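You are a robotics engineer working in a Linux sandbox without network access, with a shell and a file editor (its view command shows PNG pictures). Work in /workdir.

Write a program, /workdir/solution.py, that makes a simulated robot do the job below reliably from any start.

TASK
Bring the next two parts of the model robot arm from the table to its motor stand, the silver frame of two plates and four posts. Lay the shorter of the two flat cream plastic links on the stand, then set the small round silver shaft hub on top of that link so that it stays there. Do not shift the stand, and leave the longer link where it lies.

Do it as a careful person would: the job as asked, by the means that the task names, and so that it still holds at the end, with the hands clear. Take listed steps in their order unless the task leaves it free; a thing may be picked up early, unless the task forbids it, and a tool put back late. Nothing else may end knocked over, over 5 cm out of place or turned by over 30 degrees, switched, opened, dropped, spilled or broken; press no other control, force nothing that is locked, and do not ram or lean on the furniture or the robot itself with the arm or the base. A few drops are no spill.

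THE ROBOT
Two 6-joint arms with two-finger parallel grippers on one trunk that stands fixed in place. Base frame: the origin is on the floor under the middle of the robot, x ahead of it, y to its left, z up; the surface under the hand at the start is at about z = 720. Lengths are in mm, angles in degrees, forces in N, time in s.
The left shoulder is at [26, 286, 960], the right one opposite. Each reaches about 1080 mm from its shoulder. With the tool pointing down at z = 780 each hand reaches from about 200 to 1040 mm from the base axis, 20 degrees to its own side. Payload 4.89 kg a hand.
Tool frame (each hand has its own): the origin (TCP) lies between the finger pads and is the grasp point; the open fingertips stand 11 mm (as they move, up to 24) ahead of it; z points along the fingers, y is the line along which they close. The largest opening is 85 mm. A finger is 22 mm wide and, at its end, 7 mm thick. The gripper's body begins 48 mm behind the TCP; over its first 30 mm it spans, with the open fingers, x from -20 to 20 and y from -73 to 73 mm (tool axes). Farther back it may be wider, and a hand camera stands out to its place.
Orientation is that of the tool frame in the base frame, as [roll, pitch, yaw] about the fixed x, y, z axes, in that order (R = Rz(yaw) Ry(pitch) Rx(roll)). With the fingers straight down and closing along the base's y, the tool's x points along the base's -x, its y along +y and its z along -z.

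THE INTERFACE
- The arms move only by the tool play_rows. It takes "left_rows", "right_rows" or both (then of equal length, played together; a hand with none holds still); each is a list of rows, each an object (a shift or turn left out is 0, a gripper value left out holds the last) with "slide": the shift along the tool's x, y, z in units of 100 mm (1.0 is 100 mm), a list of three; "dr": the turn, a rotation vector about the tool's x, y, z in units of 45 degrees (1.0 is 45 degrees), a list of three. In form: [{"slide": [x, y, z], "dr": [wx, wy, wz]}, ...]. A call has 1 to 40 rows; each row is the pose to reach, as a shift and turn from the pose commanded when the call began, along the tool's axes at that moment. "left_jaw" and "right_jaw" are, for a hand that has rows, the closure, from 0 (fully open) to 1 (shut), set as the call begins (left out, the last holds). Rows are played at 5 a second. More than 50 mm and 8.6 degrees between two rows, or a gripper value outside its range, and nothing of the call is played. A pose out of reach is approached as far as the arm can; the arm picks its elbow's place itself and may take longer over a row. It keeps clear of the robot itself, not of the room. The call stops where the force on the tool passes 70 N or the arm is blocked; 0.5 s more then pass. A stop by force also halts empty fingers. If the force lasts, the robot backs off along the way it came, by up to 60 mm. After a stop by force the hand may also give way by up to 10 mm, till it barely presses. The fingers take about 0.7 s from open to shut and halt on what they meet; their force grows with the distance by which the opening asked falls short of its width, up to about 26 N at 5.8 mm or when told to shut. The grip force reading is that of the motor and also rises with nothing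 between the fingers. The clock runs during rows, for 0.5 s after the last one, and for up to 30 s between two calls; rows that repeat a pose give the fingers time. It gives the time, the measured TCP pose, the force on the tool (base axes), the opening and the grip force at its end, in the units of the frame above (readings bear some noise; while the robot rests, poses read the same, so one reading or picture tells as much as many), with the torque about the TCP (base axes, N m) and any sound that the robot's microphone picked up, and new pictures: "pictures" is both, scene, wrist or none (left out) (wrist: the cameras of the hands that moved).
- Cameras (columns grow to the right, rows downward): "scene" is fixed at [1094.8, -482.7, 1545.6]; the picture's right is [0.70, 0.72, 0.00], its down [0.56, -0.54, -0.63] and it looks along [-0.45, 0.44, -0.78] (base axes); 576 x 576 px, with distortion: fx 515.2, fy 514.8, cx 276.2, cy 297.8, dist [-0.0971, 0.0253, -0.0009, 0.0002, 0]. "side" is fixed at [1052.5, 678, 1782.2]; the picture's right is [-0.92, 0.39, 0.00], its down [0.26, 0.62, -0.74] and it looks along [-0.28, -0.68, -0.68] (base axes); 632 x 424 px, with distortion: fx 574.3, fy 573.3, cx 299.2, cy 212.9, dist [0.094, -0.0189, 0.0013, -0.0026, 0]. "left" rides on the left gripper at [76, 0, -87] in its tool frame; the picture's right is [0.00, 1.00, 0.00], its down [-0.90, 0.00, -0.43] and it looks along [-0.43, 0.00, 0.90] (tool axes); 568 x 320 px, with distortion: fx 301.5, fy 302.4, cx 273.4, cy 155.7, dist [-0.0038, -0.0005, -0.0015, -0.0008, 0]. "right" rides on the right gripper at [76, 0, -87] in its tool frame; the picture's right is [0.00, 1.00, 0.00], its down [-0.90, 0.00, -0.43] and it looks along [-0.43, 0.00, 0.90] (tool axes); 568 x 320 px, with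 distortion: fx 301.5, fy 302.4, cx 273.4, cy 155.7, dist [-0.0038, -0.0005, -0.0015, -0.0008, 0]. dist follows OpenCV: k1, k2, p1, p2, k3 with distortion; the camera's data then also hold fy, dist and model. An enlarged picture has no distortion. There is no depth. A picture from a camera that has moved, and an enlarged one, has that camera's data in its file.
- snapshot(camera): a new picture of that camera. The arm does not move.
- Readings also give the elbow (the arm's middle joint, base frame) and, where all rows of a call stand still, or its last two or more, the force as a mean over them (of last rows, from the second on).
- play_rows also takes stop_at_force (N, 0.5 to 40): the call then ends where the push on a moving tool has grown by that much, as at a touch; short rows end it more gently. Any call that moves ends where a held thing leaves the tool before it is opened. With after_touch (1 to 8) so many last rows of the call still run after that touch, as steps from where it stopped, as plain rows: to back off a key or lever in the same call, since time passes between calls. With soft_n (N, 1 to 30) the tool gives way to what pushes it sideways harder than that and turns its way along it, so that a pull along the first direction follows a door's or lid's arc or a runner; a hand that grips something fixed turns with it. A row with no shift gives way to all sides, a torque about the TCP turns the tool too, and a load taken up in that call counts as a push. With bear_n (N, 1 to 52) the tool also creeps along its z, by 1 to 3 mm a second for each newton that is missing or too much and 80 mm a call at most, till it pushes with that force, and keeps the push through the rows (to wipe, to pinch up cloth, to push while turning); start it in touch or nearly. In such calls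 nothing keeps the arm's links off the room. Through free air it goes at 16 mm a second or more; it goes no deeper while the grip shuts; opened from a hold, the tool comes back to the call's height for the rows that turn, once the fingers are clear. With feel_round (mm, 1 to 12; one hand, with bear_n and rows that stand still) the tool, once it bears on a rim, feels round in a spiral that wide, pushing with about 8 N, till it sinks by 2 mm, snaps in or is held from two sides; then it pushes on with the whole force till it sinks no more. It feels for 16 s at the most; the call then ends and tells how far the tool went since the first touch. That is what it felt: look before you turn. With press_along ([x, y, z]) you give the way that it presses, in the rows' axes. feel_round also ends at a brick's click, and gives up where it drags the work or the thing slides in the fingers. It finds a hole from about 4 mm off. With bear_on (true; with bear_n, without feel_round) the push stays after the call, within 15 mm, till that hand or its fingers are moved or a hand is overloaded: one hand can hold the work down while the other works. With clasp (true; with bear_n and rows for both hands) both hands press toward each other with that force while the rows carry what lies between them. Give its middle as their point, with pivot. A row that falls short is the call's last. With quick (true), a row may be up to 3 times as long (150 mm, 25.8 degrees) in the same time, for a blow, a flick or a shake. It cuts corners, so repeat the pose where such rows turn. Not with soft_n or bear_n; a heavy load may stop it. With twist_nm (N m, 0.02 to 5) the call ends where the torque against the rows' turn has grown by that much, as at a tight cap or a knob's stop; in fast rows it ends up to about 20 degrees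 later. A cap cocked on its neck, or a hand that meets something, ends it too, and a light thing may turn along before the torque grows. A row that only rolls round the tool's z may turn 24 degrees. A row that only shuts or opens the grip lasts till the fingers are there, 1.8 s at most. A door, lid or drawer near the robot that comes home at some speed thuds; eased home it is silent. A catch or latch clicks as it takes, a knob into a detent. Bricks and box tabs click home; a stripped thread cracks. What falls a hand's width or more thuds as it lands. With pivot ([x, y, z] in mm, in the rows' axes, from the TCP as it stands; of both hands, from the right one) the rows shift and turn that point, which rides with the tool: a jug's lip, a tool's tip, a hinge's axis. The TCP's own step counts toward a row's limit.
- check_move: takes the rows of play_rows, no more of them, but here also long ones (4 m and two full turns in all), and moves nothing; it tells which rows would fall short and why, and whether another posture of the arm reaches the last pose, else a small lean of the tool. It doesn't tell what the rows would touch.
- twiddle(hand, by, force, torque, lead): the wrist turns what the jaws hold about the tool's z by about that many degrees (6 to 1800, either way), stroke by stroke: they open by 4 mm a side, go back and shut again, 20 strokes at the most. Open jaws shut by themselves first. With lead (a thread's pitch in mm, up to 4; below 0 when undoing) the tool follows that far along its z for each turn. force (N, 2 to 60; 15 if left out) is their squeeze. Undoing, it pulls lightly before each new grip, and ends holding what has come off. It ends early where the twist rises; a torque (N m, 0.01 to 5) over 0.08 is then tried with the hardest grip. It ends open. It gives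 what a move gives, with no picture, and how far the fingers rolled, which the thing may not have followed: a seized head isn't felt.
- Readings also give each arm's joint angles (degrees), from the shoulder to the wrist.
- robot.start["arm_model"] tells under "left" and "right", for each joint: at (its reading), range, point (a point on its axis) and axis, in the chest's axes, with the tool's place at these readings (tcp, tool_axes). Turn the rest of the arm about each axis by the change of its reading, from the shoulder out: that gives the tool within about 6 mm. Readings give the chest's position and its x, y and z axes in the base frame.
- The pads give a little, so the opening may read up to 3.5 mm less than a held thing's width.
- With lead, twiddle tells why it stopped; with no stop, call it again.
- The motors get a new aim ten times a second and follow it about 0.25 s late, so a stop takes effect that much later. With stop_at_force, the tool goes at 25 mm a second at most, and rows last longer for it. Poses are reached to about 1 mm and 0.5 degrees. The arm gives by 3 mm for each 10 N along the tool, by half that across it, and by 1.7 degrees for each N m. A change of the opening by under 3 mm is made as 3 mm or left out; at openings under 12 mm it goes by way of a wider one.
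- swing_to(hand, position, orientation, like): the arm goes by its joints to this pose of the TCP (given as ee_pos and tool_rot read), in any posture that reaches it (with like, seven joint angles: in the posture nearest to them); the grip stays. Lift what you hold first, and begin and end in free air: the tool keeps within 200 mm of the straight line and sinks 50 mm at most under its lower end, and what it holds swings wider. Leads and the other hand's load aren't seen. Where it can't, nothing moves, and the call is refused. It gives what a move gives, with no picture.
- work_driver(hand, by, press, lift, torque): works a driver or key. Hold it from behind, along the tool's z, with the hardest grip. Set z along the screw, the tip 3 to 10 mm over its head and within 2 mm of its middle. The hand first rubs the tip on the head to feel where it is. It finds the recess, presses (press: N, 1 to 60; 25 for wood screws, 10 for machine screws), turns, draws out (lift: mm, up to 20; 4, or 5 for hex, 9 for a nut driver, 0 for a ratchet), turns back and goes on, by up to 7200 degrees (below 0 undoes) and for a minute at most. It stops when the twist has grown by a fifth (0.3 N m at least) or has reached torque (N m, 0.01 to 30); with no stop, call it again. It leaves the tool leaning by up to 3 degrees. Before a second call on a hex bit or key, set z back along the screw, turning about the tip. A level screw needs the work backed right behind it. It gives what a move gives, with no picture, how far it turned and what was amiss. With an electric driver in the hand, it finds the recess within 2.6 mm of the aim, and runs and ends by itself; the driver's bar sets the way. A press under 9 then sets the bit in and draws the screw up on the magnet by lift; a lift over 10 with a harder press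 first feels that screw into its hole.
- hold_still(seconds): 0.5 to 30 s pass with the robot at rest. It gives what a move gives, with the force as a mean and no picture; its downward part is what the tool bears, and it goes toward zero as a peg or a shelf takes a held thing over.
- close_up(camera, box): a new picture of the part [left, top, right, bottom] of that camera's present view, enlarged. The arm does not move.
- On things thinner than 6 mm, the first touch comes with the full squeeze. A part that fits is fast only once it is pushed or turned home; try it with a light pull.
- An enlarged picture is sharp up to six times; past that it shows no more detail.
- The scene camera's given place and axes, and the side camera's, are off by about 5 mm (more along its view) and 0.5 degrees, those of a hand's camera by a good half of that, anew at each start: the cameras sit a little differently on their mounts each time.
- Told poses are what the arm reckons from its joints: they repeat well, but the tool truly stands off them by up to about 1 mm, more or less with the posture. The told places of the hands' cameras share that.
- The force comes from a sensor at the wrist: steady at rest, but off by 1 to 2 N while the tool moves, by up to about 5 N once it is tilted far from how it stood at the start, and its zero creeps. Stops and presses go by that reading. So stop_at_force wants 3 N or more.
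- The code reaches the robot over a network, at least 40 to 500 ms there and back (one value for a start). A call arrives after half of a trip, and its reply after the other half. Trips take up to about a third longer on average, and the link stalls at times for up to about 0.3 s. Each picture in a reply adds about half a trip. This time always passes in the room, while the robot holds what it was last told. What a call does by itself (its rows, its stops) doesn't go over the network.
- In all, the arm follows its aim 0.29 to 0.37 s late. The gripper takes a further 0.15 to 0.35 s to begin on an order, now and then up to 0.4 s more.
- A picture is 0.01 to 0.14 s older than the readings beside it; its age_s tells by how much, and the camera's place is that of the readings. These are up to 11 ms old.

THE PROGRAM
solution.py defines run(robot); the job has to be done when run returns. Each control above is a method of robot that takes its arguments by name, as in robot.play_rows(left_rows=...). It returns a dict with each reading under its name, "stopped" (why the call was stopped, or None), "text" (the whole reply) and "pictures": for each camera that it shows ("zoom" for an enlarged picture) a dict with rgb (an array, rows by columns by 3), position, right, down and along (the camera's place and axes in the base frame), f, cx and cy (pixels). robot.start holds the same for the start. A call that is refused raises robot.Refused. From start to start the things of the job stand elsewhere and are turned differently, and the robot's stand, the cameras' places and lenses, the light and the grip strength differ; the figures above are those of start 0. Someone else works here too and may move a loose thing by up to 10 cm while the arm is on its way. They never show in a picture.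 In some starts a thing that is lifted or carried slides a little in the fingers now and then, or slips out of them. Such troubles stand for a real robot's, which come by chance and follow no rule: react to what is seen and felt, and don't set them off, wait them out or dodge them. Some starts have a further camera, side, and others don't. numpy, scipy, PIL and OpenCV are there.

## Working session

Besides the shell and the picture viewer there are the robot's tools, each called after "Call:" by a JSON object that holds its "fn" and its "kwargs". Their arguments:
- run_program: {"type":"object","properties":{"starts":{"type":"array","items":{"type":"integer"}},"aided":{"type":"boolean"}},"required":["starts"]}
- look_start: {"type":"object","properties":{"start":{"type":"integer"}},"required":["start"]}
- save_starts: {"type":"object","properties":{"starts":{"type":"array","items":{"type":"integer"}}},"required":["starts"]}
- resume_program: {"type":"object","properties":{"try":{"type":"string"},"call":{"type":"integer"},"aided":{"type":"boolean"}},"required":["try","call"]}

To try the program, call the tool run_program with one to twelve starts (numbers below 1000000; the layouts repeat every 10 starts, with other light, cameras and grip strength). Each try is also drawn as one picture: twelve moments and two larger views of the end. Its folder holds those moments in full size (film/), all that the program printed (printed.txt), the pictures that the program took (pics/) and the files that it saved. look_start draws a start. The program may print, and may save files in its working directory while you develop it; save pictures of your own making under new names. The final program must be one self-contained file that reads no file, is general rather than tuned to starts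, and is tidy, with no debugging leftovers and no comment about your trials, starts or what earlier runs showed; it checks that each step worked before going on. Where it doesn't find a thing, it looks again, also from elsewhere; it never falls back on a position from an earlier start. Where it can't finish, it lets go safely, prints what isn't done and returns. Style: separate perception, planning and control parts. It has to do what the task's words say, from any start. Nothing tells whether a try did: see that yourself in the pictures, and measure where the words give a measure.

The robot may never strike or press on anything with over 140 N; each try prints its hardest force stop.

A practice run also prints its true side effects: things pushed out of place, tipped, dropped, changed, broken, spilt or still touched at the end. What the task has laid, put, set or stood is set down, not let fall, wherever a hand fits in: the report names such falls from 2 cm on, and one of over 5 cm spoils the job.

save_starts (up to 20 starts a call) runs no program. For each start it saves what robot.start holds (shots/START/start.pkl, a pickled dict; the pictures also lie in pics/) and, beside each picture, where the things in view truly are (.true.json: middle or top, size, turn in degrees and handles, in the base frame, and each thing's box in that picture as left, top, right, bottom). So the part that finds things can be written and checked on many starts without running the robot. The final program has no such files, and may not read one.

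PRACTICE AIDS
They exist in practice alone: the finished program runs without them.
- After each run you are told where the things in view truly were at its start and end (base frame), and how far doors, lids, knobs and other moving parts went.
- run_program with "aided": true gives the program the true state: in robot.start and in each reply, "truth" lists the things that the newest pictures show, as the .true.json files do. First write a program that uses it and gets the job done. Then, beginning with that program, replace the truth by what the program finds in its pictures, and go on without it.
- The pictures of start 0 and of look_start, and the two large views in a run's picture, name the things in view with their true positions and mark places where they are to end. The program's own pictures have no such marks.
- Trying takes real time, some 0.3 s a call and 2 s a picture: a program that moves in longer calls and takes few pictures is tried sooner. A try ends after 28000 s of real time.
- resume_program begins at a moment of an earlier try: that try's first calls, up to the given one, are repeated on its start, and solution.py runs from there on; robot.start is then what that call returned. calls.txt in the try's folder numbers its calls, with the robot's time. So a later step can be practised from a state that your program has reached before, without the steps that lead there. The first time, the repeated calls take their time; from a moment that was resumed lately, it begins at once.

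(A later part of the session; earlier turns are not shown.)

Call:
{"fn": "resume_program", "kwargs": {"try": "021_start73", "call": 58, "aided": true}}

```text
start 73: the program ran to its end; ended at 84 s after 0 calls; force stops 0; side effects: link short tipped; link short was dropped, not set down; picture: runs/026_start73/film.png
truly, at the start (base frame, mm): short link middle [457.0, -64.0, 728.0], turned 107.0 degrees; motor stand middle [947.0, -146.0, 799.0], turned -98.0 degrees; shaft hub middle [459.0, 134.0, 726.0], turned 92.0 degrees; printed wheel middle [722.0, -252.0, 760.0], turned to 0.0 degrees (shut 0.0, open 360.0); speed knob middle [709.0, -118.0, 752.0], turned to 0.0 degrees (shut 0.0, open 270.0); motor test rig middle [722.0, -180.0, 751.0], turned -90.0 degrees; left outlet box switch middle [726.0, 162.0, 750.0], turned to 10.0 degrees (shut -10.0, open 10.0); direction switch middle [739.0, -125.0, 756.0], turned to -0.0 degrees (shut -25.0, open 25.0); wire connector middle [930.0, -230.0, 881.0], turned -102.0 degrees; USB plug middle [798.0, -198.0, 752.0], turned -96.0 degrees; power supply plug middle [725.0, 98.0, 757.0], turned -90.0 degrees; test probe middle [704.0, -360.0, 726.0], turned -90.0 degrees; black meter lead middle [790.0, -160.0, 732.0]; USB cable middle [812.0, -329.0, 735.0]; link wire middle [818.0, -139.0, 731.0], turned -96.0 degrees; link wire middle [823.0, -144.0, 731.0], turned -96.0 degrees
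truly, at the end (base frame, mm): short link middle [772.0, -146.0, 739.0], turned 75.0 degrees; motor stand middle [947.0, -146.0, 799.0], turned -98.0 degrees; shaft hub middle [459.0, 134.0, 726.0], turned 92.0 degrees; printed wheel middle [722.0, -252.0, 760.0], turned to 0.0 degrees (shut 0.0, open 360.0); speed knob middle [709.0, -118.0, 752.0], turned to 0.0 degrees (shut 0.0, open 270.0); motor test rig middle [722.0, -180.0, 751.0], turned -90.0 degrees; direction switch middle [739.0, -125.0, 756.0], turned to -0.0 degrees (shut -25.0, open 25.0); USB plug middle [798.0, -198.0, 752.0], turned -96.0 degrees; black meter lead middle [790.0, -160.0, 732.0]; test probe middle [704.0, -360.0, 726.0], turned -90.0 degrees; long link middle [550.0, -421.0, 728.0], turned -90.0 degrees; test button middle [808.0, -102.0, 735.0], slid to -0.0 (shut 0.0, open 2.0); link wire middle [819.0, -139.0, 731.0], turned -96.0 degrees; motor return lead middle [748.0, -16.0, 726.0]; link wire middle [823.0, -144.0, 731.0], turned -96.0 degrees; link wire middle [828.0, -149.0, 731.0], turned -96.0 degrees
truly, parts that move: printed wheel turns from 0 (shut) to 360 (open) degrees: 0 at the start, 0 to 0 on the way, 0 at the end; speed knob turns from 0 (shut) to 270 (open) degrees: 0 at the start, 0 to 0 on the way, 0 at the end; left outlet box switch turns from -10 (shut) to 10 (open) degrees: 10 at the start, 10 to 10 on the way, 10 at the end; direction switch turns from -25 (shut) to 25 (open) degrees: -0 at the start, -0 to -0 on the way, -0 at the end; meter dial turns from 0 (shut) to 270 (open) degrees: 0 at the start, 0 to 0 on the way, 0 at the end; space bar slides from 0 (shut) to 2 (open) mm: -0 at the start, -0 to -0 on the way, -0 at the end; test button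 slides from 0 (shut) to 2 (open) mm: -0 at the start, -0 to -0 on the way, -0 at the end; cooling fan turns from 0 (shut) to 360 (open) degrees: 0 at the start, 0 to 0 on the way, 0 at the end
Traceback (most recent call last):
  File "solution.py", line 1595, in run
    (test if 'test' in globals() else _run)(Proxy())
    ~~~~~~~~~~~~~~~~~~~~~~~~~~~~~~~~~~~~~~~^^^^^^^^^
  File "solution.py", line 1518, in test
    else: raise Exception('no log')
          ^^^^^^^^^^^^^^^^^^^^^^^^^
Exception: no log
```

```bash
cd /workdir && ls && cat build.sh && wc -l src/*.py
```

```text
build.sh
pics
runs
shots
solution.py
src
src_v1
src_v2
src_v3
src_v4
start0
tmp
#!/bin/bash
# build.sh [final|dev [extra file]]
cd /workdir
if [ "$1" = final ]; then cat src/p*.py > solution.py; else cat src/p*.py $2 tmp/dev_tail.py > solution.py; fi
python3 -c "import ast;ast.parse(open('solution.py').read())" && wc -l solution.py
  118 src/p0_head.py
  415 src/p1_perception.py
  162 src/p2_things.py
  356 src/p3_planning.py
  131 src/p4_control.py
  324 src/p5_job.py
 1506 total
```

```bash
cd /workdir && cat src/p0_head.py src/p1_perception.py
```

```text
"""Lay the short link on the motor stand, then set the shaft hub on the link's boss.

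Perception fits edge models of the parts to the hand camera's pictures, planning turns their poses into
tool poses that the arm reaches, control moves the arm, and the job checks and repeats the steps.
Lengths are in mm and angles in degrees, in the robot's base frame.
"""
from copy import copy
from dataclasses import dataclass, replace
from functools import cache
from itertools import product

import cv2
import numpy as np
from scipy.spatial.transform import Rotation

X, Y, UP = np.eye(3)
TABLE_Z = 720.0

# The link's frame lies on its flat face, with x from the boss to the small end and z through the boss.
LINK_THICKNESS, LINK_HEIGHT = 9.0, 17.0
BOSS_X, BOSS_RADIUS, BIG_RADIUS = -33.0, 16.0, 22.0
END_X, END_RADIUS = 42.0, 13.0
LINK_BALANCE_X = -9.0
# The hub's frame lies on its flange's free face, with z through the collar.
FLANGE_RADIUS, FLANGE_HEIGHT, COLLAR_RADIUS, HUB_HEIGHT, BORE_RADIUS = 9.7, 8.0, 4.8, 12.0, 2.8
# The stand's frame lies in the middle of its top plate, with x along it.
PLATE_HALF, SCREW_AT, PLATE_Z = np.array([101.5, 38.5]), np.array([88.0, 27.0]), TABLE_Z + 159.0

FULL_OPENING = 85.0
CAMERA_AT, CAMERA_LOOKS = np.array([76.0, 0.0, -87.0]), np.array([-0.43, 0.0, 0.903])


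class Mishap(Exception):
    """A step went wrong in a way that a new look and another go may mend."""


class Stuck(Exception):
    """The job can't be finished."""


# ---------------------------------------------------------------- geometry

def heading(azimuth):
    """Level unit vector(s) at this azimuth."""
    a = np.radians(azimuth)
    return np.stack([np.cos(a), np.sin(a), np.zeros_like(a)], -1)


def azimuth_of(vector):
    return float(np.degrees(np.arctan2(vector[1], vector[0])))


def wrap(angle, period=360.0):
    return (angle + period / 2) % period - period / 2


def unit(vector):
    return vector / (np.linalg.norm(vector, axis=-1, keepdims=True) + 1e-9)


def turned(yaw=0.0, pitch=0.0, roll=0.0):
    return Rotation.from_euler("xyz", [roll, pitch, yaw], degrees=True).as_matrix()


def level_distance(a, b):
    return float(np.linalg.norm(np.asarray(a)[:2] - np.asarray(b)[:2]))


def at_height(point, z):
    return np.array([point[0], point[1], z], float)


@dataclass
class Pose:
    """Origin p and axes R of a frame."""
    p: np.ndarray
    R: np.ndarray

    def __call__(self, points):
        return np.asarray(points, float) @ self.R.T + self.p

    def __matmul__(self, other):
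        return Pose(self(other.p), self.R @ other.R)

    def inverse(self):
        return Pose(-self.R.T @ self.p, self.R.T)

    def shifted(self, shift):
        return Pose(self.p + shift, self.R)

    @property
    def yaw(self):
        return azimuth_of(self.R[:, 0])

    @property
    def tilt(self):
        """Angle between the frame's z and the vertical."""
        return float(np.degrees(np.arccos(np.clip(self.R[2, 2], -1, 1))))

    @property
    def upright(self):
        return self.tilt < 0.1


def finger_reach(opening):
    """How far the fingertips stand ahead of the TCP; they swing on a link of 57 mm."""
    return np.sqrt(57.15 ** 2 - (opening / 2 - 5.4) ** 2) - 32.5


def finger_boxes(opening):
    """Corners of boxes round the pads, fingers and knuckles, in the tool frame."""
    gap, tip = opening / 2, finger_reach(opening)
    spans = [(11, gap, gap + 7.5, tip - 38, tip), (14, gap + 6, gap + 17, tip - 45, tip - 7),
             (19, gap + 2, gap + 26, tip - 60, tip - 36), (19, gap + 20, 70, -62, tip - 50)]
    return [np.array([[x, side * y, z] for x in (-half, half) for y in (y0, y1) for z in (z0, z1)])
            for half, y0, y1, z0, z1 in spans for side in (-1, 1)]


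# ---------------------------------------------------------------- perception: pictures

class View:
    """One picture with its camera. The hand's own fingers are masked out."""

    def __init__(self, picture, tool=None, opening=85.0):
        self.rgb = np.asarray(picture["rgb"], np.float32)
        self.position = np.asarray(picture["position"], float)
        self.axes = np.array([picture["right"], picture["down"], picture["along"]], float).T
        self.focal = np.array([picture["f"], picture.get("fy", picture["f"])], float)
        self.centre = np.array([picture["cx"], picture["cy"]], float)
        self.distortion = picture.get("dist")
        self.clear = np.ones(self.rgb.shape[:2], np.uint8)
        self._fields = {}
        if tool is not None:
            for box in finger_boxes(opening):
                self.hide(tool(box))

    def hide(self, corners):
        self.clear = self.clear.copy()
        hull = cv2.convexHull(np.clip(self.project(corners), -3000, 3000).round().astype(np.int32))
        cv2.fillConvexPoly(self.clear, hull, 0)
        cv2.polylines(self.clear, [hull], True, 0, 5)

    def project(self, points):
        local = (points - self.position) @ self.axes
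        xy = local[..., :2] / np.maximum(local[..., 2:], 1.0)
        if self.distortion is not None:
            k1, k2, p1, p2, _ = self.distortion
            x, y = xy[..., 0], xy[..., 1]
            r2 = np.minimum(x * x + y * y, 2.0)
            gain = 1 + r2 * (k1 + k2 * r2) + 2 * (p1 * y + p2 * x) * (r2 < 2.0)
            xy = np.stack([x * gain + p2 * r2, y * gain + p1 * r2], -1)
        return xy * self.focal + self.centre

    def pixels_per_mm(self, point):
        return self.focal[0] / max((point - self.position) @ self.axes[:, 2], 1.0)

    def sample(self, image, pixels):
        grid = pixels.reshape(-1, pixels.shape[-2], 2).astype(np.float32)
        values = cv2.remap(image, grid, None, cv2.INTER_LINEAR)
        return values.reshape(pixels.shape[:-1] + image.shape[2:])

    def colours(self, points):
        return self.sample(self.rgb, self.project(points))

    def sees(self, points):
        return self.sample(self.clear, self.project(points)) > 0

    def field(self, blur):
        if blur not in self._fields:
            self._fields[blur] = edge_field(self.rgb, blur)
        return self._fields[blur]


def edge_field(rgb, blur):
    """Each pixel's edge direction as a doubled-angle vector; its length tends to 1 on a clear edge."""
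    r, g, b = cv2.split(np.log(cv2.GaussianBlur(rgb, (0, 0), blur) + 30))
    cos2 = sin2 = 0
    for channel in ((r + g + b) / 3, r - g, (r + g) / 2 - b):
        gx, gy = cv2.Scharr(channel, -1, 1, 0) / 32, cv2.Scharr(channel, -1, 0, 1) / 32
        cos2, sin2 = cos2 + gx * gx - gy * gy, sin2 + 2 * gx * gy
    strength = np.sqrt(np.hypot(cos2, sin2)) + 1e-6
    knee = 0.035 / np.hypot(blur, 1.0)
    gain = 1 / (strength * (strength + knee))
    return np.dstack([cos2 * gain, sin2 * gain]).astype(np.float32)


def creaminess(rgb):
    """How much (0 to 1) each pixel has the hue of cream plastic."""
    r, g, b = cv2.split(np.log(cv2.GaussianBlur(rgb, (0, 0), 2) + 10))
    return np.clip((g - b) / 0.2, 0, 1) * np.clip(2 - np.abs(r - g) / 0.08, 0, 1)


def changes(before, after):
    """How surely (0 to 1) each pixel shows something new, against an earlier picture from about the same place."""
    marks = at_height(after.position, TABLE_Z) + 100 * heading(np.arange(0, 360, 90))
    warp = cv2.getPerspectiveTransform(*(view.project(marks).astype(np.float32) for view in (before, after)))
    old, old_clear = (cv2.warpPerspective(image, warp, after.clear.shape[::-1]) for image in (before.rgb, before.clear))
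    old, new = (np.log(cv2.GaussianBlur(rgb, (0, 0), 0.8) + 30) for rgb in (old, after.rgb))
    new -= np.median(new - old, axis=(0, 1))
    excess = np.maximum(new - cv2.dilate(old, None), cv2.erode(old, None) - new).max(2)
    near_edges = cv2.dilate(np.linalg.norm(after.field(1.0), axis=2), None, iterations=3) > 0.5
    return np.clip(excess / 0.1 - 0.3, 0, 1).astype(np.float32) * near_edges * cv2.erode(old_clear, None, iterations=2)


def edge_points(views, places, highest):
    """Points on the edges that views of one orientation show, each at the height where most views agree on it."""
    heights, found = np.arange(-8.0, highest + 8, 4.0), []
    for view in views:
        edges = view.sample(view.field(0.7), view.project(places)) * view.sees(places)[..., None]
        strong = np.linalg.norm(edges, axis=2) > 0.6
        if not strong.any():
            continue
        shares = heights / (view.position[2] - TABLE_Z)
        rays = places[strong][:, None] + (view.position - places[strong])[:, None] * shares[:, None]
        total, count = np.zeros(rays.shape[:2]), 1.0
        for other in views:
            if 0 < level_distance(other.position, view.position) < 330:
                pixels = other.project(rays)
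                clear = other.sample(other.clear, pixels)
                total += clear * np.einsum("nhk,nk->nh", other.sample(other.field(0.7), pixels), unit(edges[strong]))
                count = count + clear
        best = np.argmax(total / count, axis=1)
        sure = (np.max(total / count, axis=1) > 0.4) & (best > 0) & (best < len(heights) - 1)
        found.append(rays[sure, best[sure]])
    return np.vstack(found)


class Level:
    """A grid on the level plane at height z, to lay pictures flat on: columns run along x, rows along y."""

    def __init__(self, area, z, step):
        self.step = step
        xs, ys = np.meshgrid(*(np.arange(low, high, step) for low, high in zip(*area)))
        self.places = np.dstack([xs, ys, np.full_like(xs, z)]).astype(np.float32)

    def point(self, cell):
        return self.places[cell[1], cell[0]].astype(float)

    def flatten(self, view, image):
        """An image of this view on the grid, and where the view sees the grid."""
        pixels = view.project(self.places)
        smooth = 0.5 * self.step * view.pixels_per_mm(at_height(view.position, self.places[0, 0, 2]))
        clear = cv2.erode(view.sample(view.clear, pixels), None, iterations=2)
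        return view.sample(cv2.GaussianBlur(image, (0, 0), np.clip(smooth, 0.3, 10)), pixels), clear

    def edges(self, views):
        """The views' mean edge field, in which edges that lie off the plane fade, and how many see each cell."""
        total = count = 0
        for view in views:
            rgb, clear = self.flatten(view, view.rgb)
            total, count = total + edge_field(rgb, 0.8) * clear[..., None], count + clear
        return total / np.maximum(count, 1)[..., None], count


def around(point, reach):
    return point[:2] - reach, point[:2] + reach


def peaks(score, count, spacing, floor):
    """Cells (column, row) of the highest maxima that lie well apart."""
    score, found = score.copy(), []
    for _ in range(count):
        _, top, _, cell = cv2.minMaxLoc(score)
        if top < floor:
            break
        found.append(cell)
        cv2.circle(score, cell, int(spacing), -1.0, -1)
    return found


# ---------------------------------------------------------------- perception: shapes

# Whether an edge shows when none, one or both of its two faces are turned to the camera.
RIDGE, LIMB, CREASE = (0, 1, 1), (0, 1, 0), (0, 0, 1)


class Shape:
    """Sample points on a thing's edges, each with its direction and the normals of its two faces."""

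    def __init__(self, middle, size):
        self.middle, self.size = np.array(middle, float), size
        self.samples = np.zeros((5, 0, 3))

    @property
    def points(self):
        return self.samples[0]

    def add(self, *columns):
        self.samples = np.hstack([self.samples, np.array(np.broadcast_arrays(*columns))])

    def arc(self, centre, radius, face, count, span=(0, 360), shelter=0.0, kind=RIDGE):
        """The edge between a level face and a round wall; shelter (degrees) hides it from behind."""
        out = heading(span[0] + (span[1] - span[0]) * (np.arange(count) + 0.5) / count)
        wall = out * np.cos(np.radians(shelter)) + face * np.sin(np.radians(shelter))
        self.add(np.add(centre, radius * out), np.cross(UP, out), face, wall, kind)

    def hole(self, centre, radius, face, count):
        self.arc(centre, radius, face, count, shelter=90.0)

    def line(self, start, end, face_a, face_b, count, kind=RIDGE):
        along = np.subtract(end, start)
        self.add(start + np.outer((np.arange(count) + 0.5) / count, along), unit(along), face_a, face_b, kind)

    def wall(self, foot, radius, height, count, span=(0, 360)):
        """Upright lines on a round wall, which show where they are its outline."""
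        for angle in np.arange(*span, 15.0):
            start = foot + radius * heading(angle)
            self.line(start, start + height * UP, *heading(angle + np.array([-7.5, 7.5])), count, LIMB)

    def quarters(self, pose):
        """The shape's two ends and two sides as they show from above, as shapes of their own."""
        plan = (self.points @ pose.R.T @ turned(pose.yaw))[:, :2]
        x, y = ((plan - (plan.min(0) + plan.max(0)) / 2) / np.ptp(plan, axis=0)).T
        sectors = np.round(np.arctan2(y, x) / (np.pi / 2)).astype(int) % 4
        for sector in range(4):
            quarter = Shape(self.middle, self.size)
            quarter.samples = self.samples[:, sectors == sector]
            yield quarter

    def showing(self, eyes):
        """Which samples show from each of some places in the shape's frame."""
        points, _, faces_a, faces_b, kinds = self.samples
        facing = sum((eyes @ faces.T > np.sum(faces * points, 1)).astype(int) for faces in (faces_a, faces_b))
        return kinds[np.arange(len(points)), facing]

    def lowest(self, pose):
        return float(pose(self.points)[:, 2].min())

    def resting(self, middle, axes, floor):
        """The pose with these axes that lies on the floor under the given middle."""
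        pose = Pose(middle - axes @ self.middle, axes)
        return pose.shifted((floor - self.lowest(pose)) * UP)


def link_shape():
    shape = Shape([LINK_BALANCE_X, 0, LINK_THICKNESS], 50.0)
    flank = np.degrees(np.arccos((BIG_RADIUS - END_RADIUS) / (END_X - BOSS_X)))
    for z, face in ((LINK_THICKNESS, UP), (0.0, -UP)):
        big, small = np.array([BOSS_X, 0, z]), np.array([END_X, 0, z])
        shape.arc(big, BIG_RADIUS, face, 16, span=(flank, 360 - flank))
        shape.arc(small, END_RADIUS, face, 14, span=(-flank, flank))
        shape.hole(small, 2.8, face, 10)
        for out in heading(np.array([flank, -flank])):
            shape.line(big + BIG_RADIUS * out, small + END_RADIUS * out, face, out, 14)
    shape.arc([BOSS_X, 0, LINK_HEIGHT], BOSS_RADIUS, UP, 24, shelter=45.0)
    shape.wall(BOSS_X * X, BIG_RADIUS, LINK_THICKNESS, 3, span=(90, 271))
    shape.wall(END_X * X, END_RADIUS, LINK_THICKNESS, 3, span=(-75, 76))
    shape.wall(BOSS_X * X + LINK_THICKNESS * UP, BOSS_RADIUS, LINK_HEIGHT - LINK_THICKNESS, 3)
    for z, face in ((LINK_HEIGHT, UP), (0.0, -UP)):
        shape.hole([BOSS_X, 0, z], 2.8, face, 10)
        for offset in (-10, 10):
            shape.hole([BOSS_X + offset, 0, z], 1.5, face, 4)
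    return shape


def hub_shape():
    shape = Shape([0, 0, HUB_HEIGHT / 2], FLANGE_RADIUS)
    shape.arc([0, 0, 0], FLANGE_RADIUS, -UP, 24)
    shape.arc([0, 0, FLANGE_HEIGHT], FLANGE_RADIUS, UP, 24)
    shape.arc([0, 0, HUB_HEIGHT], COLLAR_RADIUS, UP, 16, shelter=50.0)
    shape.arc([0, 0, FLANGE_HEIGHT], COLLAR_RADIUS, UP, 16, kind=CREASE)
    shape.hole([0, 0, HUB_HEIGHT], BORE_RADIUS, UP, 12)
    shape.hole([0, 0, 0], BORE_RADIUS, -UP, 12)
    shape.wall(np.zeros(3), FLANGE_RADIUS, FLANGE_HEIGHT, 6)
    shape.wall(FLANGE_HEIGHT * UP, COLLAR_RADIUS, HUB_HEIGHT - FLANGE_HEIGHT, 3)
    return shape


def stand_shape():
    shape = Shape([0, 0, 0], 90.0)
    signs = np.array([[1, 1], [-1, 1], [-1, -1], [1, -1]])
    corners = np.c_[signs * PLATE_HALF, np.zeros(4)]
    for start, end, count in zip(corners, np.roll(corners, -1, 0), (26, 14, 26, 14)):
        shape.line(start, end, UP, UP, count)
    for screw in np.c_[signs * SCREW_AT, np.zeros(4)]:
        shape.hole(screw, 4.3, UP, 12)
    return shape


def pads_shape(opening):
    """The edges of the finger pads that the hand's camera sees, in the tool frame."""
    shape, tip = Shape([0, 0, 0], 20.0), finger_reach(opening) - 1.4
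    for side in (-1, 1):
        rubber, inner, outer = side * (opening / 2 + np.array([0.0, 1.8, 7.3]))
        for start, end, count in (([10.5, inner, tip], [10.5, inner, tip - 36], 12),
                                  ([10.5, outer, tip], [10.5, outer, tip - 36], 12),
                                  ([10.5, inner, tip], [10.5, outer, tip], 6),
                                  ([10.5, inner, tip - 36], [10.5, outer, tip - 36], 6),
                                  ([7, rubber, tip], [-7, rubber, tip], 8),
                                  ([-10.5, rubber, tip - 4], [-10.5, rubber, tip - 25], 12)):
            shape.line(start, end, X, X, count)
    return shape


# ---------------------------------------------------------------- perception: fitting

def edge_matches(shape, origins, axes, views, blur_mm=0.3):
    """For each of many poses: the summed match (-1 to 1 each) of the shape's samples with picture edges,
    how many samples are seen, and how many would be if nothing hid them."""
    points, tangents = shape.samples[:2]
    total = showing = seen = 1e-6
    for view in views:
        shows = shape.showing(np.einsum("ni,nij->nj", view.position - origins, axes))
        used = shows.any(0) | (np.arange(len(points)) == 0)
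        placed = points[used] @ axes.transpose(0, 2, 1) + origins[:, None]
        pixels = view.project(placed)
        along = unit(view.project(placed + tangents[used] @ axes.transpose(0, 2, 1)) - pixels)
        blur = float(np.clip(np.round(2 * blur_mm * view.pixels_per_mm(origins[0])) / 2, 0.7, 8))
        field = view.sample(view.field(blur), pixels)
        match = (field[..., 0] * (along[..., 1] ** 2 - along[..., 0] ** 2)
                 - field[..., 1] * 2 * along[..., 0] * along[..., 1])
        weight = shows[:, used] * view.sample(view.clear, pixels)
        total, seen, showing = total + (match * weight).sum(1), seen + weight.sum(1), showing + shows.sum(1)
    return total, seen, showing


def mean_match(total, seen, showing):
    return total / np.maximum(seen, 0.4 * showing)


def support(shape, pose, views):
    """How well the shape's edges lie on picture edges, from -1 to 1."""
    return float(mean_match(*edge_matches(shape, pose.p[None], pose.R[None], views))[0])


def weakest_support(shape, pose, views):
    """The support of the shape's worst quarter: look-alikes, such as the longer link, fail on one."""
    return min(support(quarter, pose, views) for quarter in shape.quarters(pose))


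def evidence(shape, pose, views):
    """A score for telling poses apart: each edge that is found adds to it, each missing one takes from it."""
    total, seen, _ = edge_matches(shape, pose.p[None], pose.R[None], views)
    return float(total[0] - 0.3 * seen[0])


def stray_edges(shape, pose, view):
    """The mean strength of picture edges within the shape's outline where the shape has none."""
    pixels, plain = view.project(pose(shape.points)).round().astype(np.int32), np.zeros_like(view.clear)
    cv2.fillConvexPoly(plain, cv2.convexHull(pixels), 1)
    for pixel in pixels[shape.showing(pose.inverse()(view.position[None]))[0] > 0]:
        cv2.circle(plain, pixel.tolist(), round(1.8 * view.pixels_per_mm(pose.p)), 0, -1)
    return cv2.mean(np.linalg.norm(view.field(1.5), axis=2), plain * view.clear)[0]


def fit(shape, pose, views, shift, turn=0.0, rise=0.0, rock=0.0, rounds=12):
    """The best supported pose near the given one, by a narrowing random search.

    shift and rise are the level and upright spreads of the search, turn and rock those of its turns
    about the vertical and about level axes.
    """
    random = np.random.default_rng(0)
    spread = np.array([shift, shift, rise, rock, rock, turn], float)
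    count = 40 * np.count_nonzero(spread)
    mean, cloud, middle = np.zeros(6), np.diag(spread), pose(shape.middle)
    for k in range(rounds):
        steps = mean + random.standard_normal((count, len(cloud))) @ cloud
        steps[0] = mean
        axes = Rotation.from_rotvec(steps[:, 3:], degrees=True).as_matrix() @ pose.R
        origins = middle + steps[:, :3] - axes @ shape.middle
        blur_mm = min(shift / 3, shape.size / 12) if k < rounds // 3 else 0.3
        order = np.argsort(-mean_match(*edge_matches(shape, origins, axes, views, blur_mm)))
        elite = steps[order[:count // 8]]
        mean = elite[:len(elite) // 2].mean(0)
        cloud = np.vstack([(elite - mean) / np.sqrt(len(elite)), np.diag(spread) * 0.4 * 0.7 ** k])
    return Pose(origins[order[0]], axes[order[0]])


def tumbled_matches(shape, near, views, count):
    """Poses of any attitude near a point at which the shape covers cream and lies on edges, best first."""
    def cover(middles, axes):
        points = inner @ axes.transpose(0, 2, 1) + middles[:, None]
        shares = [view.sample(cream, view.project(points)).mean(1) for view, cream in zip(views, creams)]
        return np.mean(shares, axis=0) - 2 * (points[..., 2].min(1) < TABLE_Z - 4)

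    random = np.random.default_rng(0)
    inner, creams = 0.85 * (shape.points[::16] - shape.middle), [creaminess(view.rgb) for view in views]
    middles = random.normal(near + 12 * UP, [25, 25, 18], (32000, 3))
    axes = Rotation.from_quat(random.standard_normal((len(middles), 4))).as_matrix()
    kept = np.argsort(-cover(middles, axes))[:4000]
    for spread in 0.75 ** np.arange(6):
        middles = middles[kept] + spread * random.normal(0, 5, (len(kept), 3))
        turns = Rotation.from_rotvec(spread * random.normal(0, [25, 9, 9], (len(kept), 3)), degrees=True)
        axes = axes[kept] @ turns.as_matrix()
        match = mean_match(*edge_matches(shape, middles - axes @ shape.middle, axes, views, 3 * spread))
        order = np.argsort(-match - 0.5 * cover(middles, axes))
        kept = np.repeat(order[:200], 20)
    return [Pose(middles[k] - axes[k] @ shape.middle, axes[k]) for k in order[:count]]


def outline_matches(shape, face_z, level, views, yaws, count):
    """Upright poses at which the edges of the shape's face at face_z match those on a level, best first."""
    on_face = (np.abs(shape.points[:, 2] - face_z) < 0.01) & (shape.samples[2, :, 2] > 0.5)
    points, tangents = shape.points[on_face] / level.step, shape.samples[1, on_face]
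    field, seen = level.edges(views)
    field *= (seen / (seen + 0.5))[..., None]
    rows, columns = seen.shape
    margin = int(np.abs(points).max() * 1.5) + 2
    cos2, sin2 = (np.pad(cv2.GaussianBlur(part, (0, 0), 0.6), margin) for part in cv2.split(field))
    best, best_yaw = np.full((rows, columns), -1.0, np.float32), np.zeros((rows, columns))
    for yaw in yaws:
        score = np.zeros((rows, columns), np.float32)
        cells = (points @ turned(yaw).T).round().astype(int) + margin
        for (u, v, _), (tx, ty, _) in zip(cells, tangents @ turned(yaw).T):
            window = np.s_[v:v + rows, u:u + columns]
            cv2.scaleAdd(cos2[window], (ty * ty - tx * tx) / len(cells), score, score)
            cv2.scaleAdd(sin2[window], -2 * tx * ty / len(cells), score, score)
        best_yaw[score > best] = yaw
        best = np.maximum(best, score)
    return [Pose(level.point(cell) - face_z * UP, turned(best_yaw[cell[::-1]]))
            for cell in peaks(best, count, 0.8 * shape.size / level.step, 0.05)]


def changed_places(earlier, later, area, size, count):
    """Points at which two rounds of the same views agree that something of about this size has come or gone."""
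    differences = [changes(before, after) for before, after in zip(earlier, later)]
    levels, scores = [Level(area, z, 4.0) for z in np.arange(TABLE_Z + 8, PLATE_Z + 30, 8)], []
    for level in levels:
        flat, clear = np.array([level.flatten(*pair) for pair in zip(later, differences)]).swapaxes(0, 1)
        agreed = ((flat * clear).sum(0) / np.maximum(clear.sum(0), 2)) ** 2
        scores.append(cv2.GaussianBlur(agreed, (0, 0), (3 + size / 4) / level.step))
    best = np.argmax(scores, axis=0)
    return [levels[best[cell[::-1]]].point(cell) for cell in peaks(np.max(scores, axis=0), count, 4 + size / 4, 0.03)]


def camera_error(view, tool, opening):
    """How the hand's camera sits off its told place, as the finger pads show: a shift and a turn in tool axes."""
    pads = pads_shape(opening)
    seen = fit(pads, tool, [view], 3.0, turn=0.5, rise=3.0, rounds=16)
    error = seen.inverse() @ tool
    return np.r_[error.p, Rotation.from_matrix(error.R).as_rotvec()] if support(pads, seen, [view]) > 0.45 else None
```

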